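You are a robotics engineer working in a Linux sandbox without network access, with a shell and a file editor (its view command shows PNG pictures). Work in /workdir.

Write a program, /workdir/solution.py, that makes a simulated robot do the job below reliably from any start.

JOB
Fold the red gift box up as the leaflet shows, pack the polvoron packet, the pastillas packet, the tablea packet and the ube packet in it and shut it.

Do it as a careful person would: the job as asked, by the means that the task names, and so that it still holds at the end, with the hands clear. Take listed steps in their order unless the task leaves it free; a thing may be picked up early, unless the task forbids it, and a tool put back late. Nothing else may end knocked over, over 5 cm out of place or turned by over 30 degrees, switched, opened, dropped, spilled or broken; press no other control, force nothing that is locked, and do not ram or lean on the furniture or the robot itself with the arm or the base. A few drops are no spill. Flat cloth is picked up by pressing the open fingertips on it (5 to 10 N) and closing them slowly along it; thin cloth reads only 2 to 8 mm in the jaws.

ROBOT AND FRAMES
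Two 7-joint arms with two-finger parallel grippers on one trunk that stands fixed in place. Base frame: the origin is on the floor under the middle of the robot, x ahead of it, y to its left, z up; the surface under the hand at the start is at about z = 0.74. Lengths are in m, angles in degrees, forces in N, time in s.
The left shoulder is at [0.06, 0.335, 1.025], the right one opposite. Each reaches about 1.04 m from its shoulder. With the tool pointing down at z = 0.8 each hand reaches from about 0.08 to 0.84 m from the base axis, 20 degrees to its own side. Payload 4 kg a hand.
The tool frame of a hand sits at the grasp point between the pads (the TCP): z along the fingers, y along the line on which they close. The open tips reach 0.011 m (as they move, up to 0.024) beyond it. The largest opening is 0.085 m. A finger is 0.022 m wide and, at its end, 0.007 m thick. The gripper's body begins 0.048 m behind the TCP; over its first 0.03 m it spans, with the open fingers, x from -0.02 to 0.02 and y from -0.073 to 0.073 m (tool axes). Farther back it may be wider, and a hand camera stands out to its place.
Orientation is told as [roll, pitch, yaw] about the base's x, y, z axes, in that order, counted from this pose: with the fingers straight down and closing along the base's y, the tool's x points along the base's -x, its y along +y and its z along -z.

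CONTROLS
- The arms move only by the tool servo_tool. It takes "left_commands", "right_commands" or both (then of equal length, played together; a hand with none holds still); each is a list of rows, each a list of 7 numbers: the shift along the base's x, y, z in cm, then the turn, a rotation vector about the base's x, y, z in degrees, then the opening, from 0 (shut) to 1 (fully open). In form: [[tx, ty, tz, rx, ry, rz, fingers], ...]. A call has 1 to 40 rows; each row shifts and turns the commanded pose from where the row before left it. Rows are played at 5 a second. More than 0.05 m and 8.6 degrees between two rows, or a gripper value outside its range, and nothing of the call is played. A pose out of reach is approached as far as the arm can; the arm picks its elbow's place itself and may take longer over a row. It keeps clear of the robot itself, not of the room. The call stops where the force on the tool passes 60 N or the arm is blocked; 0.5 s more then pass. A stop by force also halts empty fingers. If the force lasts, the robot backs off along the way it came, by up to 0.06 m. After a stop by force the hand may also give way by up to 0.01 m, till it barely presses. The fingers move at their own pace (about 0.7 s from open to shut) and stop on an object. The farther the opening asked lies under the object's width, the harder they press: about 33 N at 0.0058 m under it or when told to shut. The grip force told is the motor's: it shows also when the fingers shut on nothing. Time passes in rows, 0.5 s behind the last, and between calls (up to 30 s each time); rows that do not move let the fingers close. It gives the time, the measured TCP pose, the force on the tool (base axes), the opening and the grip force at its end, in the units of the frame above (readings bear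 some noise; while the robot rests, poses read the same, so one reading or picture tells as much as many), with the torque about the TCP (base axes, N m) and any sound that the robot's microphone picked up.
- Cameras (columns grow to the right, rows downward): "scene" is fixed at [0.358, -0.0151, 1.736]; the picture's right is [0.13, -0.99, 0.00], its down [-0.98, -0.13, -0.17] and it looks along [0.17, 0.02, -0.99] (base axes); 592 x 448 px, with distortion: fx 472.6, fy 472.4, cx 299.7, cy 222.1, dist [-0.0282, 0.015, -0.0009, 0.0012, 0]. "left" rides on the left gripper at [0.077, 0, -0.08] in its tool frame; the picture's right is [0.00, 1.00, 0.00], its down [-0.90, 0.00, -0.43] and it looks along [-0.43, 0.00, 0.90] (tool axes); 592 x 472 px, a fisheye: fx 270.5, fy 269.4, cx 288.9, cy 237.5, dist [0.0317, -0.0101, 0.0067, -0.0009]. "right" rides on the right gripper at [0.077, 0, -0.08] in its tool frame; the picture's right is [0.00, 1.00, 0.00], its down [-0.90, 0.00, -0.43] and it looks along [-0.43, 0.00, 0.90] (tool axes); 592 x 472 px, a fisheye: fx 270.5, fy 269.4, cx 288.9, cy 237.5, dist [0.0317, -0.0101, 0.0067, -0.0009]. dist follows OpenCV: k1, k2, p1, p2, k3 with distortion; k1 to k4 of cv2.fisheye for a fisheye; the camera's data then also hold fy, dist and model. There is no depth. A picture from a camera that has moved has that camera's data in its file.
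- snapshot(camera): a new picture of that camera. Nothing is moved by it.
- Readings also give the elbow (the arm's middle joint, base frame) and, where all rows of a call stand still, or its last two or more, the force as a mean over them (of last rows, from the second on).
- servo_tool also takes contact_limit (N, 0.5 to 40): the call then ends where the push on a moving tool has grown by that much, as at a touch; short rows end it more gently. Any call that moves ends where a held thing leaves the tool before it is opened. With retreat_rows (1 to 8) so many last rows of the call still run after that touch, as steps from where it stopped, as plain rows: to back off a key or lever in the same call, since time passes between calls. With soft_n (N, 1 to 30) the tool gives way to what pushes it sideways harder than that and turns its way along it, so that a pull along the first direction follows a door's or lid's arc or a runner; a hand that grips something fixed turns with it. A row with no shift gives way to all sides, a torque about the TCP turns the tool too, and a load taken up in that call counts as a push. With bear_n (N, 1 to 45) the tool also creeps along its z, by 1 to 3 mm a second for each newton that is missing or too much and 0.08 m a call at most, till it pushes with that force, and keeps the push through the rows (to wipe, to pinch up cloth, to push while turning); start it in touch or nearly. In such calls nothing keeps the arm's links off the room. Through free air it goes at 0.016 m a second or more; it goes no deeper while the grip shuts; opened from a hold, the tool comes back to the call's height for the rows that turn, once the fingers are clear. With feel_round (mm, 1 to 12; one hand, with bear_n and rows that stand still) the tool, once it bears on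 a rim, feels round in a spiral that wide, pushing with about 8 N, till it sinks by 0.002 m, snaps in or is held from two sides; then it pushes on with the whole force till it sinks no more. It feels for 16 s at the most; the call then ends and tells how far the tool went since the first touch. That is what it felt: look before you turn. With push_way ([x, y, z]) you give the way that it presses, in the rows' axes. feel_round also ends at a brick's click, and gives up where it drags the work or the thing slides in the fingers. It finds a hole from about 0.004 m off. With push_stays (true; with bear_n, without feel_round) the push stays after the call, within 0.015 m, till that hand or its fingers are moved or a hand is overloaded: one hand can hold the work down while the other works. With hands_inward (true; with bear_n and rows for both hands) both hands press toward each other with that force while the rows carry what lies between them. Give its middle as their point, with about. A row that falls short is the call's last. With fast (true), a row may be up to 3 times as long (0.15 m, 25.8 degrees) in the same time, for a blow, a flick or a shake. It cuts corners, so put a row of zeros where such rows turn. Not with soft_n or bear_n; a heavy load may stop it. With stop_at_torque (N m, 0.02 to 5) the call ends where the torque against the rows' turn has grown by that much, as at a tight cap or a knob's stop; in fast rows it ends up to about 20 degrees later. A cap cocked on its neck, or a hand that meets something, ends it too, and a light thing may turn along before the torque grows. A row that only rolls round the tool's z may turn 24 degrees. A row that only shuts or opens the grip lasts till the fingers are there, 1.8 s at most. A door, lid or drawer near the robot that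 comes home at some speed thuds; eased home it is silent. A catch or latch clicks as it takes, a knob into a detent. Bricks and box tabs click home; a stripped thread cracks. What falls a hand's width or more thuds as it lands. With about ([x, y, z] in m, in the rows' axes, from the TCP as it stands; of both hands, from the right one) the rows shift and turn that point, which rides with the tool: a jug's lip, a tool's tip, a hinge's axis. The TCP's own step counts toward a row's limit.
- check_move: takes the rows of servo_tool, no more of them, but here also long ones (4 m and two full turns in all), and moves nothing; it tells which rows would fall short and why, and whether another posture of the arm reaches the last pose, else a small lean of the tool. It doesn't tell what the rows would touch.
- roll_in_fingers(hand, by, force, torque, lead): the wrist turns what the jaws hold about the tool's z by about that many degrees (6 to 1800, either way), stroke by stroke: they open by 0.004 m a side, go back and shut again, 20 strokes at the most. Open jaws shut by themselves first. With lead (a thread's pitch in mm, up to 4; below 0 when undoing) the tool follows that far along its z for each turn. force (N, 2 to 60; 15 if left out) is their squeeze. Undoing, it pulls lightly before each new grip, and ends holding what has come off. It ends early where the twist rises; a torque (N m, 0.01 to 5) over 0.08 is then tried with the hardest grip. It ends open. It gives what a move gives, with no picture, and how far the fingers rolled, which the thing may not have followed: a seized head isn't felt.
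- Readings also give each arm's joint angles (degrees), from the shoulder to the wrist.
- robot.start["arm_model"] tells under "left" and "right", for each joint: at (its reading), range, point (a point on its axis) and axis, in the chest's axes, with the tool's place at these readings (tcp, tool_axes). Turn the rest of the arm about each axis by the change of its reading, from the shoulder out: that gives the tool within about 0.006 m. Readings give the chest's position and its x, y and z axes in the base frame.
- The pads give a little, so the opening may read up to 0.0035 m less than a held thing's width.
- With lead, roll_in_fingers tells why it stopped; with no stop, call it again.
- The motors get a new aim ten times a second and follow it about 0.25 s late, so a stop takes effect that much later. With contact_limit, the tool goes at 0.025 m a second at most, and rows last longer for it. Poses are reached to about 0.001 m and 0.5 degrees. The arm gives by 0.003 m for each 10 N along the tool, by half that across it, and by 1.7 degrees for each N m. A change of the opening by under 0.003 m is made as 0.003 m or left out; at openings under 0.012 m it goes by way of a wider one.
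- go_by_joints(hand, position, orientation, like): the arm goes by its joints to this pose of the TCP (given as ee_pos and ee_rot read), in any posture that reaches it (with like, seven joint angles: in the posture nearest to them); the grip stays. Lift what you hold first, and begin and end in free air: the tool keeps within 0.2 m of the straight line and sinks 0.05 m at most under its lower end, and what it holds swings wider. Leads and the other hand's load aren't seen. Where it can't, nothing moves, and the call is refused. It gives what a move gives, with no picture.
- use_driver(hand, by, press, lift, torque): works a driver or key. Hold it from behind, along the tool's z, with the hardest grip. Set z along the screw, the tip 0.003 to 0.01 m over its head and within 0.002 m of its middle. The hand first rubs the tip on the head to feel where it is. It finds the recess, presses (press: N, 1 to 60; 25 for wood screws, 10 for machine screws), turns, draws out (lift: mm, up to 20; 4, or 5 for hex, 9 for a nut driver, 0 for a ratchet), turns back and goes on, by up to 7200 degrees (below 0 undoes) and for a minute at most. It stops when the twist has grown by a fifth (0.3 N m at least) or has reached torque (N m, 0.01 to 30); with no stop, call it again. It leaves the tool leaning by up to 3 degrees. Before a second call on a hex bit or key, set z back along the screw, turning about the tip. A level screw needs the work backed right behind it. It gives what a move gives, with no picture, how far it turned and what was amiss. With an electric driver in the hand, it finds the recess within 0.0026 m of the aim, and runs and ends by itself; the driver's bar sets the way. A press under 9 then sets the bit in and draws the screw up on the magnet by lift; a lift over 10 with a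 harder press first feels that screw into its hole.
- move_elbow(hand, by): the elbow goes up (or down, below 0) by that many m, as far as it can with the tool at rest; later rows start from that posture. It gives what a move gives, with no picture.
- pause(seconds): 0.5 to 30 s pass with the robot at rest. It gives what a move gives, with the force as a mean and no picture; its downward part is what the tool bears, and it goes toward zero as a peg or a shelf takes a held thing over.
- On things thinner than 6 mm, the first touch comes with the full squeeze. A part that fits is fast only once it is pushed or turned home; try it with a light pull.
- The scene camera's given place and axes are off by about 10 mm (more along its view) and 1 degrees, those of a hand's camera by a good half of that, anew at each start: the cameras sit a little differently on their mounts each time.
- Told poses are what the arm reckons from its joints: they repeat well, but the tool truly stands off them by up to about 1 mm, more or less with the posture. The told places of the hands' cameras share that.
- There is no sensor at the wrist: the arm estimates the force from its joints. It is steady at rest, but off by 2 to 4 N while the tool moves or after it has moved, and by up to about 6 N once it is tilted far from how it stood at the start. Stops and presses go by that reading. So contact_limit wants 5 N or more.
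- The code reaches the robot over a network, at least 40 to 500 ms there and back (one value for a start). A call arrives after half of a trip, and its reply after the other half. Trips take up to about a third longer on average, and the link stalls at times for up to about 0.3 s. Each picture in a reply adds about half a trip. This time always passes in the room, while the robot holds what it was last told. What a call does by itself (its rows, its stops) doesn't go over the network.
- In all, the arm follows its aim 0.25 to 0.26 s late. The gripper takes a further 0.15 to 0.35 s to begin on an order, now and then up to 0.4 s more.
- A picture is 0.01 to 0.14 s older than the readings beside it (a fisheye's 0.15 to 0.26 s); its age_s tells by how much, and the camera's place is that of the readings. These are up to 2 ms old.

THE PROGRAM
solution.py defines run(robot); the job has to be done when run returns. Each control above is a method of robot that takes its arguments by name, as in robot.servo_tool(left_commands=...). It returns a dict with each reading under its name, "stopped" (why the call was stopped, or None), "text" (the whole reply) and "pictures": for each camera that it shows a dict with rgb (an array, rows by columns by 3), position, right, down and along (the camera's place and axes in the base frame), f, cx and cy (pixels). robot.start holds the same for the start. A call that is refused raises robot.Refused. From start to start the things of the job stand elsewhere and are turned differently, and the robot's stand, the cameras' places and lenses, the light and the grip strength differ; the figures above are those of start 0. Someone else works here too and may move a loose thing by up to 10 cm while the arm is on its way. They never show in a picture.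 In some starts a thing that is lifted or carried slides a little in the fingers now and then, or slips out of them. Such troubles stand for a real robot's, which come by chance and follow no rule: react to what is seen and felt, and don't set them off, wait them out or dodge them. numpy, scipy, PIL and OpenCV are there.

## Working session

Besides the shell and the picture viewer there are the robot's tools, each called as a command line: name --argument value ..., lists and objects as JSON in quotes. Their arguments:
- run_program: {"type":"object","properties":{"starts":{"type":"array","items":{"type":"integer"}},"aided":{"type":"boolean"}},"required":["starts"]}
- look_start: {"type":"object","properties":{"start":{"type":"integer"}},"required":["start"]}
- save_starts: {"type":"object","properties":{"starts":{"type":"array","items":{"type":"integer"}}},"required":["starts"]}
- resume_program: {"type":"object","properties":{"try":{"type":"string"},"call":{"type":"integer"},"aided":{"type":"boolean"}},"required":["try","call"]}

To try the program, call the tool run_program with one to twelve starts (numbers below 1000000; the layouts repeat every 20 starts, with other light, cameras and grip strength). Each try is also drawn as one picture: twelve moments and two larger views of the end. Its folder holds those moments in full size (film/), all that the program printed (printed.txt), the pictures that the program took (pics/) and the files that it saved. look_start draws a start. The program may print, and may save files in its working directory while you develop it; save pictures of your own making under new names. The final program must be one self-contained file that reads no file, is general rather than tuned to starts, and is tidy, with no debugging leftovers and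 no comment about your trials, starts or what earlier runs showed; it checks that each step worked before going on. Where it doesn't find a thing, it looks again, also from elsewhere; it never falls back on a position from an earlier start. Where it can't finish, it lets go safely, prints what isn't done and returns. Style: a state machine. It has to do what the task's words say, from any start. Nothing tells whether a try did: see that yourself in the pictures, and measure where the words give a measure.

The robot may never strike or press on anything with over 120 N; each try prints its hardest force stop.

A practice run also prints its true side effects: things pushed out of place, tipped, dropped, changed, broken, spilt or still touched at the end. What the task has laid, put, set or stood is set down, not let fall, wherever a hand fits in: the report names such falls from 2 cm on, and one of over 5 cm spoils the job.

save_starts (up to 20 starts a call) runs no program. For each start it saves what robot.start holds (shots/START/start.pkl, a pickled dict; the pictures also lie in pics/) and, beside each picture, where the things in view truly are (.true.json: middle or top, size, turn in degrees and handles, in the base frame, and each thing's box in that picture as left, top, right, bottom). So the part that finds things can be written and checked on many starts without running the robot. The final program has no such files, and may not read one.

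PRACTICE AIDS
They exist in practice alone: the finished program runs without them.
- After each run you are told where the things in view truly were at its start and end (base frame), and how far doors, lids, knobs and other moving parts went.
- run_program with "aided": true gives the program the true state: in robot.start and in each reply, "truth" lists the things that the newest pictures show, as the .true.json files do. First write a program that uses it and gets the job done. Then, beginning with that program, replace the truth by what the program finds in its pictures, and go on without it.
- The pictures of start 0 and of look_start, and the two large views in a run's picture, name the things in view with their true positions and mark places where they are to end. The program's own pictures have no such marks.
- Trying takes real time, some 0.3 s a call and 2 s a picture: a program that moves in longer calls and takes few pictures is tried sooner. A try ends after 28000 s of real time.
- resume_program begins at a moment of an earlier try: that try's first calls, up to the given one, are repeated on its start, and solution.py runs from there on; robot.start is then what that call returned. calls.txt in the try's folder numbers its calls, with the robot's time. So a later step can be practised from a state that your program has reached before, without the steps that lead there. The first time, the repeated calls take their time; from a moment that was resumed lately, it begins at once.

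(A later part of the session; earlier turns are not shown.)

run_program --starts '[40,41,42,43,44,45,46,47,48,49,50,51]' --aided true

```text
start 40: the program ran to its end; ended at 559 s after 276 calls; force stops 0; side effects: none; picture: runs/078_start40/film.png
truly, at the start (base frame, m): red gift box middle [0.475, -0.033, 0.741], turned -65.0 degrees; polvoron packet middle [0.429, 0.309, 0.751], turned -70.0 degrees; red gift box inside top [0.478, -0.031, 0.743], turned -65.0 degrees; pastillas packet middle [0.553, 0.265, 0.75], turned -67.0 degrees; tablea packet middle [0.425, -0.326, 0.752], turned -103.0 degrees; ube packet middle [0.588, -0.296, 0.749], turned -91.0 degrees; red gift box right front ear middle [0.444, -0.176, 0.741], turned to -0.0 degrees (shut 90.0, open 0.0); red gift box right inner wall middle [0.558, -0.208, 0.741], turned to 0.0 degrees (shut 90.0, open 0.0); red gift box right wall top middle [0.543, -0.177, 0.741], turned to 0.0 degrees (shut 90.0, open 0.0); red gift box right outer wall middle [0.528, -0.146, 0.741], turned to -0.0 degrees (shut 90.0, open 0.0); red gift box left wall top middle [0.406, 0.112, 0.741], turned to 0.0 degrees (shut 90.0, open 0.0); red gift box left outer wall middle [0.421, 0.08, 0.741], turned to -0.0 degrees (shut 90.0, open 0.0); red gift box left inner wall middle [0.391, 0.143, 0.741], turned to 0.0 degrees (shut 90.0, open 0.0); red gift box left back ear middle [0.505, 0.111, 0.741], turned to 0.0 degrees (shut 90.0, open 0.0); red gift box left front ear middle [0.344, 0.034, 0.741], turned to -0.0 degrees (shut 90.0, open 0.0); red gift box left lid wing middle [0.592, 0.14, 0.741], turned to 0.0 degrees (shut 90.0, open 0.0)
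truly, at the end (base frame, m): red gift box middle [0.486, -0.001, 0.741], turned -88.0 degrees; polvoron packet middle [0.429, 0.309, 0.751], turned -70.0 degrees; red gift box inside top [0.49, 0.0, 0.743], turned -88.0 degrees; pastillas packet middle [0.553, 0.265, 0.75], turned -67.0 degrees; tablea packet middle [0.425, -0.326, 0.752], turned -103.0 degrees; ube packet middle [0.588, -0.296, 0.749], turned -91.0 degrees; red gift box left lid wing middle [0.591, 0.108, 0.851], turned to -1.2 degrees (shut 90.0, open 0.0); red gift box right lid wing middle [0.598, -0.102, 0.851], turned to -1.1 degrees (shut 90.0, open 0.0); red gift box right inner wall middle [0.491, -0.142, 0.78], turned to 27.6 degrees (shut 90.0, open 0.0); red gift box left inner wall middle [0.48, 0.193, 0.743], turned to 1.1 degrees (shut 90.0, open 0.0); red gift box right wall top middle [0.491, -0.157, 0.749], turned to 86.0 degrees (shut 90.0, open 0.0); red gift box right front ear middle [0.44, -0.095, 0.78], turned to 83.4 degrees (shut 90.0, open 0.0); red gift box left back ear middle [0.525, 0.094, 0.778], turned to 82.0 degrees (shut 90.0, open 0.0); red gift box right back ear middle [0.532, -0.094, 0.778], turned to 79.0 degrees (shut 90.0, open 0.0); red gift box left front ear middle [0.434, 0.091, 0.78], turned to 83.0 degrees (shut 90.0, open 0.0); red gift box left wall top middle [0.481, 0.159, 0.742], turned to 1.1 degrees (shut 90.0, open 0.0)
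truly, parts that move: red gift box right front ear turns from 90 (shut) to 0 (open) degrees: -0 at the start, -0 to 164.4 on the way, 83.4 at the end; red gift box right inner wall turns from 90 (shut) to 0 (open) degrees: 0 at the start, 0 to 54.5 on the way, 27.6 at the end; red gift box right wall top turns from 90 (shut) to 0 (open) degrees: 0 at the start, -0.1 to 155.6 on the way, 86 at the end; red gift box right outer wall turns from 90 (shut) to 0 (open) degrees: -0 at the start, -0.8 to 7.7 on the way, 3.7 at the end; red gift box left wall top turns from 90 (shut) to 0 (open) degrees: 0 at the start, 0 to 6.7 on the way, 1.1 at the end; red gift box left outer wall turns from 90 (shut) to 0 (open) degrees: -0 at the start, -0 to 6.7 on the way, 0.3 at the end; red gift box left inner wall turns from 90 (shut) to 0 (open) degrees: 0 at the start, 0 to 2.1 on the way, 1.1 at the end; red gift box left back ear turns from 90 (shut) to 0 (open) degrees: 0 at the start, -14 to 160.5 on the way, 82 at the end
sides: the side flap is not in the fingers
sides: the side flap is not in the fingers
sides: the side flap is not in the fingers
sides: the side flap is not in the fingers
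Not finished: could not lock the right side; stopped at the step 'sides'.

start 41: the program ran to its end; ended at 652 s after 327 calls; force stops 0; side effects: none; picture: runs/078_start41/film.png
truly, at the start (base frame, m): red gift box middle [0.476, 0.006, 0.741], turned -93.0 degrees; polvoron packet middle [0.434, 0.3, 0.751], turned -98.0 degrees; red gift box inside top [0.48, 0.006, 0.743], turned -93.0 degrees; pastillas packet middle [0.598, 0.322, 0.75], turned -95.0 degrees; tablea packet middle [0.449, -0.297, 0.752], turned -86.0 degrees; ube packet middle [0.56, -0.273, 0.749], turned -115.0 degrees; red gift box right wall top middle [0.468, -0.153, 0.741], turned to 0.0 degrees (shut 90.0, open 0.0); red gift box right inner wall middle [0.467, -0.188, 0.741], turned to 0.0 degrees (shut 90.0, open 0.0); red gift box right outer wall middle [0.47, -0.118, 0.741], turned to -0.0 degrees (shut 90.0, open 0.0); red gift box right back ear middle [0.56, -0.114, 0.741], turned to 0.0 degrees (shut 90.0, open 0.0); red gift box right front ear middle [0.381, -0.105, 0.741], turned to -0.0 degrees (shut 90.0, open 0.0); red gift box right lid wing middle [0.651, -0.108, 0.741], turned to 0.0 degrees (shut 90.0, open 0.0); red gift box back wall middle [0.567, 0.002, 0.741], turned to -0.0 degrees (shut 90.0, open 0.0); red gift box left inner wall middle [0.486, 0.2, 0.741], turned to 0.0 degrees (shut 90.0, open 0.0); red gift box left wall top middle [0.484, 0.166, 0.741], turned to 0.0 degrees (shut 90.0, open 0.0); red gift box left outer wall middle [0.482, 0.131, 0.741], turned to -0.0 degrees (shut 90.0, open 0.0)
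truly, at the end (base frame, m): red gift box middle [0.495, 0.003, 0.741], turned -90.0 degrees; red gift box left wall top middle [0.494, 0.093, 0.805], turned to 85.5 degrees (shut 90.0, open 0.0); red gift box right wall top middle [0.496, -0.087, 0.805], turned to 87.8 degrees (shut 90.0, open 0.0); red gift box right outer wall middle [0.496, -0.091, 0.773], turned to 89.6 degrees (shut 90.0, open 0.0); red gift box left outer wall middle [0.494, 0.096, 0.773], turned to 89.6 degrees (shut 90.0, open 0.0); red gift box left lid wing middle [0.495, 0.084, 0.779], turned to 90.9 degrees (shut 90.0, open 0.0); red gift box right lid wing middle [0.496, -0.078, 0.779], turned to 92.5 degrees (shut 90.0, open 0.0); red gift box left inner wall middle [0.494, 0.089, 0.774], turned to 93.8 degrees (shut 90.0, open 0.0); red gift box right inner wall middle [0.496, -0.084, 0.774], turned to 91.5 degrees (shut 90.0, open 0.0); red gift box lid middle [0.495, 0.003, 0.802], turned to 91.1 degrees (shut 90.0, open 0.0); red gift box back wall middle [0.553, 0.003, 0.773], turned to 91.2 degrees (shut 90.0, open 0.0); red gift box tuck flap middle [0.438, 0.002, 0.772], turned to 88.5 degrees (shut 90.0, open 0.0); red gift box front wall middle [0.435, 0.002, 0.773], turned to 89.2 degrees (shut 90.0, open 0.0); box leaflet middle [0.895, 0.035, 0.873], turned -83.0 degrees
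truly, parts that move: red gift box right wall top turns from 90 (shut) to 0 (open) degrees: 0 at the start, -0.1 to 98.4 on the way, 87.8 at the end; red gift box right inner wall turns from 90 (shut) to 0 (open) degrees: 0 at the start, -0.1 to 101.1 on the way, 91.5 at the end; red gift box right outer wall turns from 90 (shut) to 0 (open) degrees: -0 at the start, -0 to 90.4 on the way, 89.6 at the end; red gift box right back ear turns from 90 (shut) to 0 (open) degrees: 0 at the start, -13.4 to 159.2 on the way, 89.5 at the end; red gift box right front ear turns from 90 (shut) to 0 (open) degrees: -0 at the start, -0.1 to 163.9 on the way, 89.5 at the end; red gift box right lid wing turns from 90 (shut) to 0 (open) degrees: 0 at the start, -0.6 to 172 on the way, 92.5 at the end; red gift box back wall turns from 90 (shut) to 0 (open) degrees: -0 at the start, -0.6 to 148.7 on the way, 91.2 at the end; red gift box left inner wall turns from 90 (shut) to 0 (open) degrees: 0 at the start, 0 to 108.9 on the way, 93.8 at the end
The box is folded, packed and shut.

start 42: the program ran to its end; ended at 652 s after 332 calls; force stops 0; side effects: none; picture: runs/078_start42/film.png
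truly, at the start (base frame, m): red gift box middle [0.382, -0.087, 0.741], turned -74.0 degrees; polvoron packet middle [0.343, 0.259, 0.751], turned -89.0 degrees; red gift box inside top [0.386, -0.086, 0.743], turned -74.0 degrees; pastillas packet middle [0.509, 0.231, 0.75], turned -82.0 degrees; tablea packet middle [0.372, -0.383, 0.752], turned -97.0 degrees; ube packet middle [0.46, -0.382, 0.749], turned -99.0 degrees; red gift box left lid wing middle [0.527, 0.063, 0.741], turned to 0.0 degrees (shut 90.0, open 0.0); red gift box left back ear middle [0.436, 0.049, 0.741], turned to 0.0 degrees (shut 90.0, open 0.0); red gift box left inner wall middle [0.33, 0.1, 0.741], turned to 0.0 degrees (shut 90.0, open 0.0); red gift box left wall top middle [0.339, 0.067, 0.741], turned to 0.0 degrees (shut 90.0, open 0.0); red gift box lid middle [0.555, -0.039, 0.741], turned to -0.0 degrees (shut 90.0, open 0.0); red gift box left outer wall middle [0.348, 0.034, 0.741], turned to -0.0 degrees (shut 90.0, open 0.0); red gift box tuck flap middle [0.637, -0.016, 0.741], turned to -0.0 degrees (shut 90.0, open 0.0); red gift box right inner wall middle [0.434, -0.274, 0.741], turned to 0.0 degrees (shut 90.0, open 0.0); red gift box back wall middle [0.469, -0.062, 0.741], turned to -0.0 degrees (shut 90.0, open 0.0); red gift box right wall top middle [0.425, -0.241, 0.741], turned to 0.0 degrees (shut 90.0, open 0.0)
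truly, at the end (base frame, m): red gift box middle [0.478, 0.0, 0.741], turned -90.0 degrees; red gift box left wall top middle [0.477, 0.09, 0.805], turned to 88.9 degrees (shut 90.0, open 0.0); red gift box right wall top middle [0.478, -0.09, 0.805], turned to 89.1 degrees (shut 90.0, open 0.0); red gift box left outer wall middle [0.477, 0.093, 0.773], turned to 89.6 degrees (shut 90.0, open 0.0); red gift box right outer wall middle [0.478, -0.094, 0.773], turned to 89.6 degrees (shut 90.0, open 0.0); red gift box left lid wing middle [0.478, 0.081, 0.779], turned to 90.9 degrees (shut 90.0, open 0.0); red gift box left inner wall middle [0.477, 0.086, 0.774], turned to 90.5 degrees (shut 90.0, open 0.0); red gift box right lid wing middle [0.479, -0.082, 0.779], turned to 90.9 degrees (shut 90.0, open 0.0); red gift box right inner wall middle [0.478, -0.087, 0.774], turned to 90.3 degrees (shut 90.0, open 0.0); red gift box lid middle [0.478, 0.0, 0.802], turned to 91.5 degrees (shut 90.0, open 0.0); red gift box back wall middle [0.536, 0.0, 0.773], turned to 90.8 degrees (shut 90.0, open 0.0); red gift box front wall middle [0.418, -0.001, 0.773], turned to 89.6 degrees (shut 90.0, open 0.0); box leaflet middle [0.797, -0.083, 0.873], turned -87.0 degrees
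truly, parts that move: red gift box left lid wing turns from 90 (shut) to 0 (open) degrees: 0 at the start, -0.5 to 171.3 on the way, 90.9 at the end; red gift box left back ear turns from 90 (shut) to 0 (open) degrees: 0 at the start, -12.9 to 163.3 on the way, 89.5 at the end; red gift box left inner wall turns from 90 (shut) to 0 (open) degrees: 0 at the start, 0 to 110.3 on the way, 90.5 at the end; red gift box left wall top turns from 90 (shut) to 0 (open) degrees: 0 at the start, 0 to 95.8 on the way, 88.9 at the end; red gift box lid turns from 90 (shut) to 0 (open) degrees: -0 at the start, -43.7 to 91.5 on the way, 91.5 at the end; red gift box left outer wall turns from 90 (shut) to 0 (open) degrees: -0 at the start, -0 to 90.4 on the way, 89.6 at the end; red gift box tuck flap turns from 90 (shut) to 0 (open) degrees: -0 at the start, -0 to 115.2 on the way, 88.1 at the end; red gift box right inner wall turns from 90 (shut) to 0 (open) degrees: 0 at the start, -0.1 to 100.4 on the way, 90.3 at the end
The box is folded, packed and shut.

start 43: the program ran to its end; ended at 743 s after 334 calls; force stops 0; side effects: none; picture: runs/078_start43/film.png
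truly, at the start (base frame, m): red gift box middle [0.386, -0.012, 0.741], turned -121.0 degrees; polvoron packet middle [0.41, 0.255, 0.751], turned -90.0 degrees; red gift box inside top [0.39, -0.014, 0.743], turned -121.0 degrees; pastillas packet middle [0.546, 0.291, 0.75], turned -97.0 degrees; tablea packet middle [0.408, -0.313, 0.752], turned -86.0 degrees; ube packet middle [0.559, -0.287, 0.749], turned -85.0 degrees; red gift box right lid wing middle [0.487, -0.194, 0.741], turned to 0.0 degrees (shut 90.0, open 0.0); red gift box lid middle [0.54, -0.104, 0.741], turned to -0.0 degrees (shut 90.0, open 0.0); red gift box tuck flap middle [0.614, -0.147, 0.741], turned to -0.0 degrees (shut 90.0, open 0.0); red gift box right back ear middle [0.403, -0.157, 0.741], turned to 0.0 degrees (shut 90.0, open 0.0); red gift box back wall middle [0.464, -0.058, 0.741], turned to -0.0 degrees (shut 90.0, open 0.0); red gift box left wall top middle [0.468, 0.126, 0.741], turned to 0.0 degrees (shut 90.0, open 0.0); red gift box left inner wall middle [0.486, 0.155, 0.741], turned to 0.0 degrees (shut 90.0, open 0.0); red gift box left front ear middle [0.369, 0.134, 0.741], turned to -0.0 degrees (shut 90.0, open 0.0); red gift box left outer wall middle [0.45, 0.096, 0.741], turned to -0.0 degrees (shut 90.0, open 0.0); red gift box left lid wing middle [0.595, -0.013, 0.741], turned to 0.0 degrees (shut 90.0, open 0.0)
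truly, at the end (base frame, m): red gift box middle [0.485, -0.002, 0.741], turned -87.0 degrees; red gift box left wall top middle [0.48, 0.088, 0.805], turned to 88.5 degrees (shut 90.0, open 0.0); red gift box right wall top middle [0.49, -0.092, 0.805], turned to 87.6 degrees (shut 90.0, open 0.0); red gift box left outer wall middle [0.48, 0.092, 0.773], turned to 89.6 degrees (shut 90.0, open 0.0); red gift box right outer wall middle [0.49, -0.095, 0.773], turned to 89.6 degrees (shut 90.0, open 0.0); red gift box left lid wing middle [0.481, 0.079, 0.779], turned to 92.2 degrees (shut 90.0, open 0.0); red gift box right lid wing middle [0.49, -0.083, 0.779], turned to 92.1 degrees (shut 90.0, open 0.0); red gift box left inner wall middle [0.481, 0.084, 0.774], turned to 90.9 degrees (shut 90.0, open 0.0); red gift box right inner wall middle [0.49, -0.088, 0.774], turned to 91.8 degrees (shut 90.0, open 0.0); red gift box lid middle [0.485, -0.002, 0.802], turned to 91.2 degrees (shut 90.0, open 0.0); red gift box back wall middle [0.543, 0.001, 0.773], turned to 91.1 degrees (shut 90.0, open 0.0); red gift box front wall middle [0.426, -0.005, 0.773], turned to 89.2 degrees (shut 90.0, open 0.0); box leaflet middle [0.831, -0.017, 0.873], turned -86.0 degrees
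truly, parts that move: red gift box right lid wing turns from 90 (shut) to 0 (open) degrees: 0 at the start, -1.6 to 172 on the way, 92.1 at the end; red gift box lid turns from 90 (shut) to 0 (open) degrees: -0 at the start, -37.9 to 91.2 on the way, 91.2 at the end; red gift box tuck flap turns from 90 (shut) to 0 (open) degrees: -0 at the start, -1.9 to 125.5 on the way, 88.4 at the end; red gift box right back ear turns from 90 (shut) to 0 (open) degrees: 0 at the start, -30.7 to 155.1 on the way, 89.5 at the end; red gift box back wall turns from 90 (shut) to 0 (open) degrees: -0 at the start, -0.5 to 144.6 on the way, 91.1 at the end; red gift box left wall top turns from 90 (shut) to 0 (open) degrees: 0 at the start, -0.1 to 97.8 on the way, 88.5 at the end; red gift box left inner wall turns from 90 (shut) to 0 (open) degrees: 0 at the start, 0 to 109.4 on the way, 90.9 at the end; red gift box left front ear turns from 90 (shut) to 0 (open) degrees: -0 at the start, -0 to 161.1 on the way, 89.5 at the end
pack: the packet is not in the fingers
The box is folded, packed and shut.

start 44: the program ran to its end; ended at 709 s after 343 calls; force stops 0; side effects: none; picture: runs/078_start44/film.png
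truly, at the start (base frame, m): red gift box middle [0.444, -0.114, 0.741], turned -95.0 degrees; polvoron packet middle [0.424, 0.207, 0.751], turned -91.0 degrees; red gift box inside top [0.448, -0.114, 0.743], turned -95.0 degrees; pastillas packet middle [0.575, 0.189, 0.75], turned -76.0 degrees; tablea packet middle [0.426, -0.402, 0.752], turned -113.0 degrees; ube packet middle [0.576, -0.42, 0.749], turned -92.0 degrees; red gift box left inner wall middle [0.46, 0.08, 0.741], turned to 0.0 degrees (shut 90.0, open 0.0); red gift box left wall top middle [0.457, 0.045, 0.741], turned to 0.0 degrees (shut 90.0, open 0.0); red gift box left back ear middle [0.542, -0.005, 0.741], turned to 0.0 degrees (shut 90.0, open 0.0); red gift box left outer wall middle [0.454, 0.011, 0.741], turned to -0.0 degrees (shut 90.0, open 0.0); red gift box left lid wing middle [0.632, -0.023, 0.741], turned to 0.0 degrees (shut 90.0, open 0.0); red gift box right inner wall middle [0.428, -0.307, 0.741], turned to 0.0 degrees (shut 90.0, open 0.0); red gift box right wall top middle [0.431, -0.273, 0.741], turned to 0.0 degrees (shut 90.0, open 0.0); red gift box right outer wall middle [0.434, -0.238, 0.741], turned to -0.0 degrees (shut 90.0, open 0.0); red gift box left front ear middle [0.364, 0.009, 0.741], turned to -0.0 degrees (shut 90.0, open 0.0); red gift box right back ear middle [0.524, -0.237, 0.741], turned to 0.0 degrees (shut 90.0, open 0.0)
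truly, at the end (base frame, m): red gift box left wall top middle [0.475, 0.084, 0.805], turned to 88.6 degrees (shut 90.0, open 0.0); red gift box right wall top middle [0.478, -0.096, 0.805], turned to 87.9 degrees (shut 90.0, open 0.0); red gift box left outer wall middle [0.475, 0.088, 0.773], turned to 89.6 degrees (shut 90.0, open 0.0); red gift box right outer wall middle [0.478, -0.099, 0.773], turned to 89.6 degrees (shut 90.0, open 0.0); red gift box left lid wing middle [0.475, 0.075, 0.779], turned to 91.7 degrees (shut 90.0, open 0.0); red gift box right lid wing middle [0.478, -0.088, 0.779], turned to 90.2 degrees (shut 90.0, open 0.0); red gift box left inner wall middle [0.475, 0.081, 0.774], turned to 90.7 degrees (shut 90.0, open 0.0); red gift box right inner wall middle [0.478, -0.092, 0.774], turned to 91.5 degrees (shut 90.0, open 0.0); red gift box lid middle [0.477, -0.006, 0.802], turned to 91.1 degrees (shut 90.0, open 0.0); red gift box back wall middle [0.535, -0.005, 0.773], turned to 91.2 degrees (shut 90.0, open 0.0); red gift box front wall middle [0.417, -0.007, 0.773], turned to 89.2 degrees (shut 90.0, open 0.0); box leaflet middle [0.908, -0.104, 0.873], turned -90.0 degrees
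truly, parts that move: red gift box left inner wall turns from 90 (shut) to 0 (open) degrees: 0 at the start, -0.1 to 109 on the way, 90.7 at the end; red gift box left wall top turns from 90 (shut) to 0 (open) degrees: 0 at the start, -0.1 to 97.7 on the way, 88.6 at the end; red gift box left back ear turns from 90 (shut) to 0 (open) degrees: 0 at the start, -9.4 to 160 on the way, 89.5 at the end; red gift box left outer wall turns from 90 (shut) to 0 (open) degrees: -0 at the start, -0 to 90.4 on the way, 89.6 at the end; red gift box left lid wing turns from 90 (shut) to 0 (open) degrees: 0 at the start, -1 to 172 on the way, 91.7 at the end; red gift box right inner wall turns from 90 (shut) to 0 (open) degrees: 0 at the start, 0 to 101.5 on the way, 91.5 at the end; red gift box right wall top turns from 90 (shut) to 0 (open) degrees: 0 at the start, 0 to 99.1 on the way, 87.9 at the end; red gift box right outer wall turns from 90 (shut) to 0 (open) degrees: -0 at the start, -0 to 90.4 on the way, 89.6 at the end
pack: the packet is not in the fingers
The box is folded, packed and shut.

start 45: the program ran to its end; ended at 679 s after 333 calls; force stops 0; side effects: none; picture: runs/078_start45/film.png
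truly, at the start (base frame, m): red gift box middle [0.528, 0.028, 0.741], turned -120.0 degrees; polvoron packet middle [0.529, 0.338, 0.751], turned -84.0 degrees; red gift box inside top [0.532, 0.026, 0.743], turned -120.0 degrees; pastillas packet middle [0.621, 0.348, 0.75], turned -102.0 degrees; tablea packet middle [0.512, -0.257, 0.752], turned -76.0 degrees; ube packet middle [0.659, -0.282, 0.749], turned -98.0 degrees; red gift box right back ear middle [0.548, -0.117, 0.741], turned to 0.0 degrees (shut 90.0, open 0.0); red gift box right wall top middle [0.449, -0.111, 0.741], turned to 0.0 degrees (shut 90.0, open 0.0); red gift box right inner wall middle [0.432, -0.141, 0.741], turned to 0.0 degrees (shut 90.0, open 0.0); red gift box left front ear middle [0.508, 0.173, 0.741], turned to -0.0 degrees (shut 90.0, open 0.0); red gift box right outer wall middle [0.466, -0.081, 0.741], turned to -0.0 degrees (shut 90.0, open 0.0); red gift box right lid wing middle [0.633, -0.153, 0.741], turned to 0.0 degrees (shut 90.0, open 0.0); red gift box left inner wall middle [0.624, 0.197, 0.741], turned to 0.0 degrees (shut 90.0, open 0.0); red gift box left wall top middle [0.607, 0.167, 0.741], turned to 0.0 degrees (shut 90.0, open 0.0); red gift box left outer wall middle [0.59, 0.136, 0.741], turned to -0.0 degrees (shut 90.0, open 0.0); red gift box back wall middle [0.607, -0.017, 0.741], turned to -0.0 degrees (shut 90.0, open 0.0)
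truly, at the end (base frame, m): red gift box left wall top middle [0.492, 0.097, 0.805], turned to 86.4 degrees (shut 90.0, open 0.0); red gift box right wall top middle [0.494, -0.083, 0.805], turned to 87.1 degrees (shut 90.0, open 0.0); red gift box left outer wall middle [0.492, 0.1, 0.773], turned to 89.6 degrees (shut 90.0, open 0.0); red gift box right outer wall middle [0.494, -0.087, 0.773], turned to 89.6 degrees (shut 90.0, open 0.0); red gift box left lid wing middle [0.493, 0.088, 0.779], turned to 91.3 degrees (shut 90.0, open 0.0); red gift box right lid wing middle [0.494, -0.075, 0.779], turned to 90.9 degrees (shut 90.0, open 0.0); red gift box left inner wall middle [0.492, 0.093, 0.774], turned to 92.9 degrees (shut 90.0, open 0.0); red gift box right inner wall middle [0.494, -0.08, 0.774], turned to 92.3 degrees (shut 90.0, open 0.0); red gift box lid middle [0.493, 0.007, 0.802], turned to 91.1 degrees (shut 90.0, open 0.0); red gift box back wall middle [0.551, 0.007, 0.773], turned to 91.2 degrees (shut 90.0, open 0.0); red gift box tuck flap middle [0.437, 0.006, 0.772], turned to 88.5 degrees (shut 90.0, open 0.0); red gift box front wall middle [0.434, 0.006, 0.773], turned to 89.2 degrees (shut 90.0, open 0.0)
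truly, parts that move: red gift box right back ear turns from 90 (shut) to 0 (open) degrees: 0 at the start, -10.5 to 156.8 on the way, 89.5 at the end; red gift box right wall top turns from 90 (shut) to 0 (open) degrees: 0 at the start, 0 to 99.1 on the way, 87.1 at the end; red gift box right inner wall turns from 90 (shut) to 0 (open) degrees: 0 at the start, 0 to 104.7 on the way, 92.3 at the end; red gift box left front ear turns from 90 (shut) to 0 (open) degrees: -0 at the start, -0 to 164.3 on the way, 89.5 at the end; red gift box right outer wall turns from 90 (shut) to 0 (open) degrees: -0 at the start, -0 to 90.4 on the way, 89.6 at the end; red gift box right lid wing turns from 90 (shut) to 0 (open) degrees: 0 at the start, -0.6 to 171.6 on the way, 90.9 at the end; red gift box left inner wall turns from 90 (shut) to 0 (open) degrees: 0 at the start, -0.1 to 100.3 on the way, 92.9 at the end; red gift box left wall top turns from 90 (shut) to 0 (open) degrees: 0 at the start, -0.1 to 98.5 on the way, 86.4 at the end
The box is folded, packed and shut.

start 46: the program ran to its end; ended at 677 s after 335 calls; force stops 0; side effects: none; picture: runs/078_start46/film.png
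truly, at the start (base frame, m): red gift box middle [0.534, -0.063, 0.741], turned -71.0 degrees; polvoron packet middle [0.523, 0.215, 0.751], turned -93.0 degrees; red gift box inside top [0.538, -0.061, 0.743], turned -71.0 degrees; pastillas packet middle [0.631, 0.227, 0.75], turned -77.0 degrees; tablea packet middle [0.49, -0.368, 0.752], turned -122.0 degrees; ube packet middle [0.602, -0.356, 0.749], turned -96.0 degrees; red gift box right front ear middle [0.488, -0.202, 0.741], turned to -0.0 degrees (shut 90.0, open 0.0); red gift box right wall top middle [0.586, -0.214, 0.741], turned to 0.0 degrees (shut 90.0, open 0.0); red gift box right outer wall middle [0.575, -0.181, 0.741], turned to -0.0 degrees (shut 90.0, open 0.0); red gift box right inner wall middle [0.597, -0.246, 0.741], turned to 0.0 degrees (shut 90.0, open 0.0); red gift box left inner wall middle [0.471, 0.121, 0.741], turned to 0.0 degrees (shut 90.0, open 0.0); red gift box front wall middle [0.449, -0.092, 0.741], turned to 0.0 degrees (shut 90.0, open 0.0); red gift box left wall top middle [0.482, 0.088, 0.741], turned to 0.0 degrees (shut 90.0, open 0.0); red gift box left outer wall middle [0.493, 0.055, 0.741], turned to -0.0 degrees (shut 90.0, open 0.0); red gift box left front ear middle [0.412, 0.018, 0.741], turned to -0.0 degrees (shut 90.0, open 0.0); red gift box right back ear middle [0.656, -0.143, 0.741], turned to 0.0 degrees (shut 90.0, open 0.0)
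truly, at the end (base frame, m): red gift box left wall top middle [0.473, 0.088, 0.805], turned to 89.2 degrees (shut 90.0, open 0.0); red gift box right wall top middle [0.471, -0.092, 0.805], turned to 87.0 degrees (shut 90.0, open 0.0); red gift box left outer wall middle [0.473, 0.091, 0.773], turned to 89.6 degrees (shut 90.0, open 0.0); red gift box right outer wall middle [0.471, -0.096, 0.773], turned to 89.6 degrees (shut 90.0, open 0.0); red gift box left lid wing middle [0.473, 0.079, 0.779], turned to 91.3 degrees (shut 90.0, open 0.0); red gift box left inner wall middle [0.473, 0.084, 0.774], turned to 90.1 degrees (shut 90.0, open 0.0); red gift box right lid wing middle [0.472, -0.084, 0.779], turned to 90.1 degrees (shut 90.0, open 0.0); red gift box right inner wall middle [0.471, -0.088, 0.774], turned to 92.4 degrees (shut 90.0, open 0.0); red gift box lid middle [0.472, -0.002, 0.802], turned to 91.1 degrees (shut 90.0, open 0.0); red gift box back wall middle [0.531, -0.003, 0.773], turned to 91.2 degrees (shut 90.0, open 0.0); red gift box tuck flap middle [0.416, -0.002, 0.772], turned to 88.5 degrees (shut 90.0, open 0.0); red gift box front wall middle [0.413, -0.002, 0.773], turned to 89.2 degrees (shut 90.0, open 0.0)
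truly, parts that move: red gift box right front ear turns from 90 (shut) to 0 (open) degrees: -0 at the start, -0 to 164.4 on the way, 89.5 at the end; red gift box right wall top turns from 90 (shut) to 0 (open) degrees: 0 at the start, 0 to 94.4 on the way, 87 at the end; red gift box right outer wall turns from 90 (shut) to 0 (open) degrees: -0 at the start, -0 to 90.4 on the way, 89.6 at the end; red gift box right inner wall turns from 90 (shut) to 0 (open) degrees: 0 at the start, 0 to 110.4 on the way, 92.4 at the end; red gift box left inner wall turns from 90 (shut) to 0 (open) degrees: 0 at the start, 0 to 109.4 on the way, 90.1 at the end; red gift box front wall turns from 90 (shut) to 0 (open) degrees: 0 at the start, 0 to 129.8 on the way, 89.2 at the end; red gift box left wall top turns from 90 (shut) to 0 (open) degrees: 0 at the start, 0 to 99.4 on the way, 89.2 at the end; red gift box left outer wall turns from 90 (shut) to 0 (open) degrees: -0 at the start, -0 to 90.4 on the way, 89.6 at the end
The box is folded, packed and shut.

start 47: the program ran to its end; ended at 775 s after 329 calls; force stops 0; side effects: none; picture: runs/078_start47/film.png
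truly, at the start (base frame, m): red gift box middle [0.511, -0.038, 0.741], turned -70.0 degrees; polvoron packet middle [0.496, 0.303, 0.751], turned -105.0 degrees; red gift box inside top [0.515, -0.036, 0.743], turned -70.0 degrees; pastillas packet middle [0.646, 0.299, 0.75], turned -88.0 degrees; tablea packet middle [0.495, -0.328, 0.752], turned -54.0 degrees; ube packet middle [0.648, -0.307, 0.749], turned -89.0 degrees; red gift box left inner wall middle [0.444, 0.145, 0.741], turned to 0.0 degrees (shut 90.0, open 0.0); red gift box left wall top middle [0.456, 0.113, 0.741], turned to 0.0 degrees (shut 90.0, open 0.0); red gift box left back ear middle [0.555, 0.102, 0.741], turned to 0.0 degrees (shut 90.0, open 0.0); red gift box left outer wall middle [0.468, 0.08, 0.741], turned to -0.0 degrees (shut 90.0, open 0.0); red gift box left lid wing middle [0.644, 0.123, 0.741], turned to 0.0 degrees (shut 90.0, open 0.0); red gift box right front ear middle [0.467, -0.177, 0.741], turned to -0.0 degrees (shut 90.0, open 0.0); red gift box right inner wall middle [0.577, -0.22, 0.741], turned to 0.0 degrees (shut 90.0, open 0.0); red gift box right wall top middle [0.566, -0.188, 0.741], turned to 0.0 degrees (shut 90.0, open 0.0); red gift box right outer wall middle [0.554, -0.155, 0.741], turned to -0.0 degrees (shut 90.0, open 0.0); red gift box left front ear middle [0.387, 0.041, 0.741], turned to -0.0 degrees (shut 90.0, open 0.0)
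truly, at the end (base frame, m): red gift box left wall top middle [0.493, 0.085, 0.805], turned to 87.6 degrees (shut 90.0, open 0.0); red gift box right wall top middle [0.496, -0.095, 0.805], turned to 85.3 degrees (shut 90.0, open 0.0); red gift box left outer wall middle [0.493, 0.089, 0.773], turned to 89.6 degrees (shut 90.0, open 0.0); red gift box right outer wall middle [0.496, -0.098, 0.773], turned to 89.6 degrees (shut 90.0, open 0.0); red gift box left lid wing middle [0.494, 0.076, 0.779], turned to 92.7 degrees (shut 90.0, open 0.0); red gift box left inner wall middle [0.493, 0.082, 0.774], turned to 91.7 degrees (shut 90.0, open 0.0); red gift box right inner wall middle [0.496, -0.091, 0.774], turned to 94.0 degrees (shut 90.0, open 0.0); red gift box right lid wing middle [0.497, -0.085, 0.779], turned to 94.2 degrees (shut 90.0, open 0.0); red gift box lid middle [0.495, -0.005, 0.802], turned to 91.1 degrees (shut 90.0, open 0.0); red gift box back wall middle [0.553, -0.004, 0.773], turned to 91.2 degrees (shut 90.0, open 0.0); red gift box tuck flap middle [0.438, -0.006, 0.772], turned to 88.5 degrees (shut 90.0, open 0.0); red gift box front wall middle [0.435, -0.006, 0.773], turned to 89.2 degrees (shut 90.0, open 0.0)
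truly, parts that move: red gift box left inner wall turns from 90 (shut) to 0 (open) degrees: 0 at the start, -0.1 to 109.7 on the way, 91.7 at the end; red gift box left wall top turns from 90 (shut) to 0 (open) degrees: 0 at the start, -0.1 to 98.7 on the way, 87.6 at the end; red gift box left back ear turns from 90 (shut) to 0 (open) degrees: 0 at the start, -7.3 to 161.5 on the way, 89.5 at the end; red gift box left outer wall turns from 90 (shut) to 0 (open) degrees: -0 at the start, -0 to 90.4 on the way, 89.6 at the end; red gift box left lid wing turns from 90 (shut) to 0 (open) degrees: 0 at the start, -0.7 to 172 on the way, 92.7 at the end; red gift box right front ear turns from 90 (shut) to 0 (open) degrees: -0 at the start, -0 to 162.4 on the way, 89.5 at the end; red gift box right inner wall turns from 90 (shut) to 0 (open) degrees: 0 at the start, 0 to 109.7 on the way, 94 at the end; red gift box right wall top turns from 90 (shut) to 0 (open) degrees: 0 at the start, 0 to 98.8 on the way, 85.3 at the end
The box is folded, packed and shut.

start 48: the program ran to its end; ended at 679 s after 328 calls; force stops 0; side effects: none; picture: runs/078_start48/film.png
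truly, at the start (base frame, m): red gift box middle [0.485, -0.081, 0.741], turned -80.0 degrees; polvoron packet middle [0.447, 0.241, 0.751], turned -118.0 degrees; red gift box inside top [0.489, -0.081, 0.743], turned -80.0 degrees; pastillas packet middle [0.568, 0.21, 0.75], turned -94.0 degrees; tablea packet middle [0.442, -0.353, 0.752], turned -104.0 degrees; ube packet middle [0.563, -0.381, 0.749], turned -69.0 degrees; red gift box left inner wall middle [0.45, 0.11, 0.741], turned to 0.0 degrees (shut 90.0, open 0.0); red gift box left wall top middle [0.456, 0.076, 0.741], turned to 0.0 degrees (shut 90.0, open 0.0); red gift box left outer wall middle [0.463, 0.042, 0.741], turned to -0.0 degrees (shut 90.0, open 0.0); red gift box right inner wall middle [0.52, -0.272, 0.741], turned to 0.0 degrees (shut 90.0, open 0.0); red gift box left front ear middle [0.376, 0.017, 0.741], turned to -0.0 degrees (shut 90.0, open 0.0); red gift box left back ear middle [0.552, 0.049, 0.741], turned to 0.0 degrees (shut 90.0, open 0.0); red gift box right wall top middle [0.514, -0.239, 0.741], turned to 0.0 degrees (shut 90.0, open 0.0); red gift box right outer wall middle [0.508, -0.204, 0.741], turned to -0.0 degrees (shut 90.0, open 0.0); red gift box right front ear middle [0.418, -0.212, 0.741], turned to -0.0 degrees (shut 90.0, open 0.0); red gift box left lid wing middle [0.643, 0.055, 0.741], turned to 0.0 degrees (shut 90.0, open 0.0)
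truly, at the end (base frame, m): red gift box left wall top middle [0.48, 0.067, 0.805], turned to 87.3 degrees (shut 90.0, open 0.0); red gift box right wall top middle [0.476, -0.113, 0.805], turned to 86.4 degrees (shut 90.0, open 0.0); red gift box left outer wall middle [0.48, 0.071, 0.773], turned to 89.6 degrees (shut 90.0, open 0.0); red gift box right outer wall middle [0.476, -0.116, 0.773], turned to 89.6 degrees (shut 90.0, open 0.0); red gift box left lid wing middle [0.481, 0.059, 0.779], turned to 90.2 degrees (shut 90.0, open 0.0); red gift box left inner wall middle [0.48, 0.064, 0.774], turned to 92.1 degrees (shut 90.0, open 0.0); red gift box right lid wing middle [0.477, -0.105, 0.779], turned to 89.1 degrees (shut 90.0, open 0.0); red gift box right inner wall middle [0.477, -0.109, 0.774], turned to 92.9 degrees (shut 90.0, open 0.0); red gift box lid middle [0.479, -0.023, 0.802], turned to 91.3 degrees (shut 90.0, open 0.0); red gift box tuck flap middle [0.422, -0.022, 0.772], turned to 88.3 degrees (shut 90.0, open 0.0); red gift box front wall middle [0.419, -0.022, 0.773], turned to 89.4 degrees (shut 90.0, open 0.0); red gift box back wall middle [0.537, -0.024, 0.773], turned to 91.0 degrees (shut 90.0, open 0.0); box leaflet middle [0.893, -0.087, 0.873], turned -89.0 degrees
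truly, parts that move: red gift box left inner wall turns from 90 (shut) to 0 (open) degrees: 0 at the start, -0.1 to 109.6 on the way, 92.1 at the end; red gift box left wall top turns from 90 (shut) to 0 (open) degrees: 0 at the start, -0.1 to 98.8 on the way, 87.3 at the end; red gift box left outer wall turns from 90 (shut) to 0 (open) degrees: -0 at the start, -0 to 90.4 on the way, 89.6 at the end; red gift box right inner wall turns from 90 (shut) to 0 (open) degrees: 0 at the start, 0 to 109.1 on the way, 92.9 at the end; red gift box left front ear turns from 90 (shut) to 0 (open) degrees: -0 at the start, -0.1 to 165.5 on the way, 89.5 at the end; red gift box left back ear turns from 90 (shut) to 0 (open) degrees: 0 at the start, -6.2 to 156.6 on the way, 89.5 at the end; red gift box right wall top turns from 90 (shut) to 0 (open) degrees: 0 at the start, 0 to 98.3 on the way, 86.4 at the end; red gift box right outer wall turns from 90 (shut) to 0 (open) degrees: -0 at the start, -0 to 90.4 on the way, 89.6 at the end
The box is folded, packed and shut.

start 49: the program ran to its end; ended at 761 s after 369 calls; force stops 0; side effects: none; picture: runs/078_start49/film.png
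truly, at the start (base frame, m): red gift box middle [0.433, 0.035, 0.741], turned -105.0 degrees; polvoron packet middle [0.463, 0.344, 0.751], turned -96.0 degrees; red gift box inside top [0.437, 0.034, 0.743], turned -105.0 degrees; pastillas packet middle [0.591, 0.296, 0.75], turned -116.0 degrees; tablea packet middle [0.444, -0.277, 0.752], turned -122.0 degrees; ube packet middle [0.556, -0.255, 0.749], turned -78.0 degrees; red gift box right back ear middle [0.49, -0.1, 0.741], turned to 0.0 degrees (shut 90.0, open 0.0); red gift box right lid wing middle [0.581, -0.112, 0.741], turned to 0.0 degrees (shut 90.0, open 0.0); red gift box right inner wall middle [0.384, -0.153, 0.741], turned to 0.0 degrees (shut 90.0, open 0.0); red gift box left inner wall middle [0.482, 0.223, 0.741], turned to 0.0 degrees (shut 90.0, open 0.0); red gift box left wall top middle [0.474, 0.19, 0.741], turned to 0.0 degrees (shut 90.0, open 0.0); red gift box right wall top middle [0.393, -0.12, 0.741], turned to 0.0 degrees (shut 90.0, open 0.0); red gift box left outer wall middle [0.465, 0.156, 0.741], turned to -0.0 degrees (shut 90.0, open 0.0); red gift box right outer wall middle [0.402, -0.086, 0.741], turned to -0.0 degrees (shut 90.0, open 0.0); red gift box left back ear middle [0.549, 0.125, 0.741], turned to 0.0 degrees (shut 90.0, open 0.0); red gift box left front ear middle [0.376, 0.17, 0.741], turned to -0.0 degrees (shut 90.0, open 0.0)
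truly, at the end (base frame, m): red gift box left wall top middle [0.489, 0.096, 0.805], turned to 85.6 degrees (shut 90.0, open 0.0); red gift box right wall top middle [0.483, -0.084, 0.805], turned to 89.4 degrees (shut 90.0, open 0.0); red gift box left outer wall middle [0.489, 0.099, 0.773], turned to 89.6 degrees (shut 90.0, open 0.0); red gift box right outer wall middle [0.483, -0.088, 0.773], turned to 89.6 degrees (shut 90.0, open 0.0); red gift box left lid wing middle [0.489, 0.087, 0.779], turned to 91.7 degrees (shut 90.0, open 0.0); red gift box left inner wall middle [0.489, 0.092, 0.774], turned to 93.7 degrees (shut 90.0, open 0.0); red gift box right lid wing middle [0.484, -0.075, 0.779], turned to 91.4 degrees (shut 90.0, open 0.0); red gift box right inner wall middle [0.483, -0.08, 0.774], turned to 89.9 degrees (shut 90.0, open 0.0); red gift box lid middle [0.486, 0.006, 0.802], turned to 91.5 degrees (shut 90.0, open 0.0); red gift box back wall middle [0.544, 0.004, 0.773], turned to 90.8 degrees (shut 90.0, open 0.0); red gift box front wall middle [0.426, 0.008, 0.773], turned to 89.6 degrees (shut 90.0, open 0.0); box leaflet middle [0.88, 0.032, 0.873], turned -80.0 degrees
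truly, parts that move: red gift box right back ear turns from 90 (shut) to 0 (open) degrees: 0 at the start, -12.9 to 161.7 on the way, 89.5 at the end; red gift box right lid wing turns from 90 (shut) to 0 (open) degrees: 0 at the start, -1.5 to 171.1 on the way, 91.4 at the end; red gift box right inner wall turns from 90 (shut) to 0 (open) degrees: 0 at the start, 0 to 104 on the way, 89.9 at the end; red gift box left inner wall turns from 90 (shut) to 0 (open) degrees: 0 at the start, -1.1 to 109.7 on the way, 93.7 at the end; red gift box left wall top turns from 90 (shut) to 0 (open) degrees: 0 at the start, -1.4 to 99.1 on the way, 85.6 at the end; red gift box right wall top turns from 90 (shut) to 0 (open) degrees: 0 at the start, 0 to 98.5 on the way, 89.4 at the end; red gift box left outer wall turns from 90 (shut) to 0 (open) degrees: -0 at the start, -0 to 90.4 on the way, 89.6 at the end; red gift box right outer wall turns from 90 (shut) to 0 (open) degrees: -0 at the start, -0 to 90.4 on the way, 89.6 at the end
sides: a wall has sprung back
pack: the packet is not in the fingers
The box is folded, packed and shut.

start 50: the program ran to its end; ended at 755 s after 328 calls; force stops 0; side effects: none; picture: runs/078_start50/film.png
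truly, at the start (base frame, m): red gift box middle [0.417, -0.008, 0.741], turned -120.0 degrees; polvoron packet middle [0.422, 0.264, 0.751], turned -91.0 degrees; red gift box inside top [0.421, -0.01, 0.743], turned -120.0 degrees; pastillas packet middle [0.534, 0.246, 0.75], turned -105.0 degrees; tablea packet middle [0.388, -0.314, 0.752], turned -80.0 degrees; ube packet middle [0.511, -0.325, 0.749], turned -77.0 degrees; red gift box left inner wall middle [0.515, 0.16, 0.741], turned to 0.0 degrees (shut 90.0, open 0.0); red gift box left wall top middle [0.498, 0.13, 0.741], turned to 0.0 degrees (shut 90.0, open 0.0); red gift box left outer wall middle [0.48, 0.1, 0.741], turned to -0.0 degrees (shut 90.0, open 0.0); red gift box left front ear middle [0.399, 0.138, 0.741], turned to -0.0 degrees (shut 90.0, open 0.0); red gift box right lid wing middle [0.52, -0.19, 0.741], turned to 0.0 degrees (shut 90.0, open 0.0); red gift box right back ear middle [0.436, -0.153, 0.741], turned to 0.0 degrees (shut 90.0, open 0.0); red gift box left back ear middle [0.553, 0.048, 0.741], turned to 0.0 degrees (shut 90.0, open 0.0); red gift box right inner wall middle [0.319, -0.175, 0.741], turned to 0.0 degrees (shut 90.0, open 0.0); red gift box right wall top middle [0.336, -0.146, 0.741], turned to 0.0 degrees (shut 90.0, open 0.0); red gift box right outer wall middle [0.354, -0.116, 0.741], turned to -0.0 degrees (shut 90.0, open 0.0)
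truly, at the end (base frame, m): red gift box right wall top middle [0.47, -0.095, 0.805], turned to 85.3 degrees (shut 90.0, open 0.0); red gift box left wall top middle [0.471, 0.085, 0.805], turned to 88.0 degrees (shut 90.0, open 0.0); red gift box right outer wall middle [0.47, -0.099, 0.773], turned to 89.6 degrees (shut 90.0, open 0.0); red gift box left outer wall middle [0.471, 0.088, 0.773], turned to 89.6 degrees (shut 90.0, open 0.0); red gift box right lid wing middle [0.471, -0.087, 0.779], turned to 90.8 degrees (shut 90.0, open 0.0); red gift box right inner wall middle [0.47, -0.091, 0.774], turned to 94.0 degrees (shut 90.0, open 0.0); red gift box left lid wing middle [0.472, 0.076, 0.779], turned to 91.6 degrees (shut 90.0, open 0.0); red gift box left inner wall middle [0.471, 0.081, 0.774], turned to 91.4 degrees (shut 90.0, open 0.0); red gift box lid middle [0.471, -0.005, 0.802], turned to 91.4 degrees (shut 90.0, open 0.0); red gift box back wall middle [0.529, -0.006, 0.773], turned to 90.9 degrees (shut 90.0, open 0.0); red gift box front wall middle [0.412, -0.005, 0.773], turned to 89.5 degrees (shut 90.0, open 0.0); box leaflet middle [0.849, 0.009, 0.873], turned -88.0 degrees
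truly, parts that move: red gift box left inner wall turns from 90 (shut) to 0 (open) degrees: 0 at the start, 0 to 107.1 on the way, 91.4 at the end; red gift box left wall top turns from 90 (shut) to 0 (open) degrees: 0 at the start, 0 to 98.8 on the way, 88 at the end; red gift box left outer wall turns from 90 (shut) to 0 (open) degrees: -0 at the start, -0 to 90.4 on the way, 89.6 at the end; red gift box left front ear turns from 90 (shut) to 0 (open) degrees: -0 at the start, -0 to 169.5 on the way, 89.5 at the end; red gift box right lid wing turns from 90 (shut) to 0 (open) degrees: 0 at the start, -1.3 to 170.9 on the way, 90.8 at the end; red gift box right back ear turns from 90 (shut) to 0 (open) degrees: 0 at the start, -30.6 to 157.3 on the way, 89.5 at the end; red gift box left back ear turns from 90 (shut) to 0 (open) degrees: 0 at the start, -7.8 to 156.7 on the way, 89.5 at the end; red gift box right inner wall turns from 90 (shut) to 0 (open) degrees: 0 at the start, -0.1 to 110.1 on the way, 94 at the end
The box is folded, packed and shut.

start 51: the program ran to its end; ended at 729 s after 331 calls; force stops 0; side effects: none; picture: runs/078_start51/film.png
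truly, at the start (base frame, m): red gift box middle [0.429, -0.093, 0.741], turned -86.0 degrees; polvoron packet middle [0.377, 0.235, 0.751], turned -96.0 degrees; red gift box inside top [0.433, -0.093, 0.743], turned -86.0 degrees; pastillas packet middle [0.52, 0.2, 0.75], turned -90.0 degrees; tablea packet middle [0.404, -0.392, 0.752], turned -71.0 degrees; ube packet middle [0.533, -0.369, 0.749], turned -78.0 degrees; red gift box left inner wall middle [0.416, 0.101, 0.741], turned to 0.0 degrees (shut 90.0, open 0.0); red gift box left back ear middle [0.51, 0.029, 0.741], turned to 0.0 degrees (shut 90.0, open 0.0); red gift box left wall top middle [0.418, 0.066, 0.741], turned to 0.0 degrees (shut 90.0, open 0.0); red gift box right inner wall middle [0.442, -0.287, 0.741], turned to 0.0 degrees (shut 90.0, open 0.0); red gift box left lid wing middle [0.601, 0.024, 0.741], turned to 0.0 degrees (shut 90.0, open 0.0); red gift box left outer wall middle [0.42, 0.032, 0.741], turned to -0.0 degrees (shut 90.0, open 0.0); red gift box right wall top middle [0.44, -0.253, 0.741], turned to 0.0 degrees (shut 90.0, open 0.0); red gift box right back ear middle [0.526, -0.203, 0.741], turned to 0.0 degrees (shut 90.0, open 0.0); red gift box right outer wall middle [0.437, -0.218, 0.741], turned to -0.0 degrees (shut 90.0, open 0.0); red gift box right lid wing middle [0.616, -0.186, 0.741], turned to 0.0 degrees (shut 90.0, open 0.0)
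truly, at the end (base frame, m): red gift box middle [0.477, 0.002, 0.741], turned -89.0 degrees; red gift box left wall top middle [0.475, 0.092, 0.805], turned to 87.8 degrees (shut 90.0, open 0.0); red gift box right wall top middle [0.479, -0.089, 0.805], turned to 89.4 degrees (shut 90.0, open 0.0); red gift box left outer wall middle [0.475, 0.095, 0.773], turned to 89.6 degrees (shut 90.0, open 0.0); red gift box right outer wall middle [0.479, -0.092, 0.773], turned to 89.6 degrees (shut 90.0, open 0.0); red gift box left lid wing middle [0.476, 0.083, 0.779], turned to 92.4 degrees (shut 90.0, open 0.0); red gift box left inner wall middle [0.475, 0.088, 0.774], turned to 91.5 degrees (shut 90.0, open 0.0); red gift box right lid wing middle [0.479, -0.079, 0.779], turned to 92.6 degrees (shut 90.0, open 0.0); red gift box right inner wall middle [0.478, -0.085, 0.774], turned to 89.9 degrees (shut 90.0, open 0.0); red gift box lid middle [0.477, 0.002, 0.802], turned to 91.1 degrees (shut 90.0, open 0.0); red gift box back wall middle [0.535, 0.003, 0.773], turned to 91.1 degrees (shut 90.0, open 0.0); red gift box tuck flap middle [0.421, 0.001, 0.772], turned to 88.5 degrees (shut 90.0, open 0.0); red gift box front wall middle [0.418, 0.001, 0.773], turned to 89.2 degrees (shut 90.0, open 0.0); box leaflet middle [0.824, -0.041, 0.873], turned -81.0 degrees
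truly, parts that move: red gift box left inner wall turns from 90 (shut) to 0 (open) degrees: 0 at the start, -0.1 to 107.8 on the way, 91.5 at the end; red gift box left back ear turns from 90 (shut) to 0 (open) degrees: 0 at the start, -13 to 160.7 on the way, 89.5 at the end; red gift box left wall top turns from 90 (shut) to 0 (open) degrees: 0 at the start, -0.1 to 98.7 on the way, 87.8 at the end; red gift box right inner wall turns from 90 (shut) to 0 (open) degrees: 0 at the start, 0 to 110.2 on the way, 89.9 at the end; red gift box left lid wing turns from 90 (shut) to 0 (open) degrees: 0 at the start, -1.8 to 171.7 on the way, 92.4 at the end; red gift box left outer wall turns from 90 (shut) to 0 (open) degrees: -0 at the start, -0 to 90.4 on the way, 89.6 at the end; red gift box right wall top turns from 90 (shut) to 0 (open) degrees: 0 at the start, 0 to 99.2 on the way, 89.4 at the end; red gift box right back ear turns from 90 (shut) to 0 (open) degrees: 0 at the start, -32.6 to 158.5 on the way, 89.5 at the end
front: a pose was out of reach
The box is folded, packed and shut.
```

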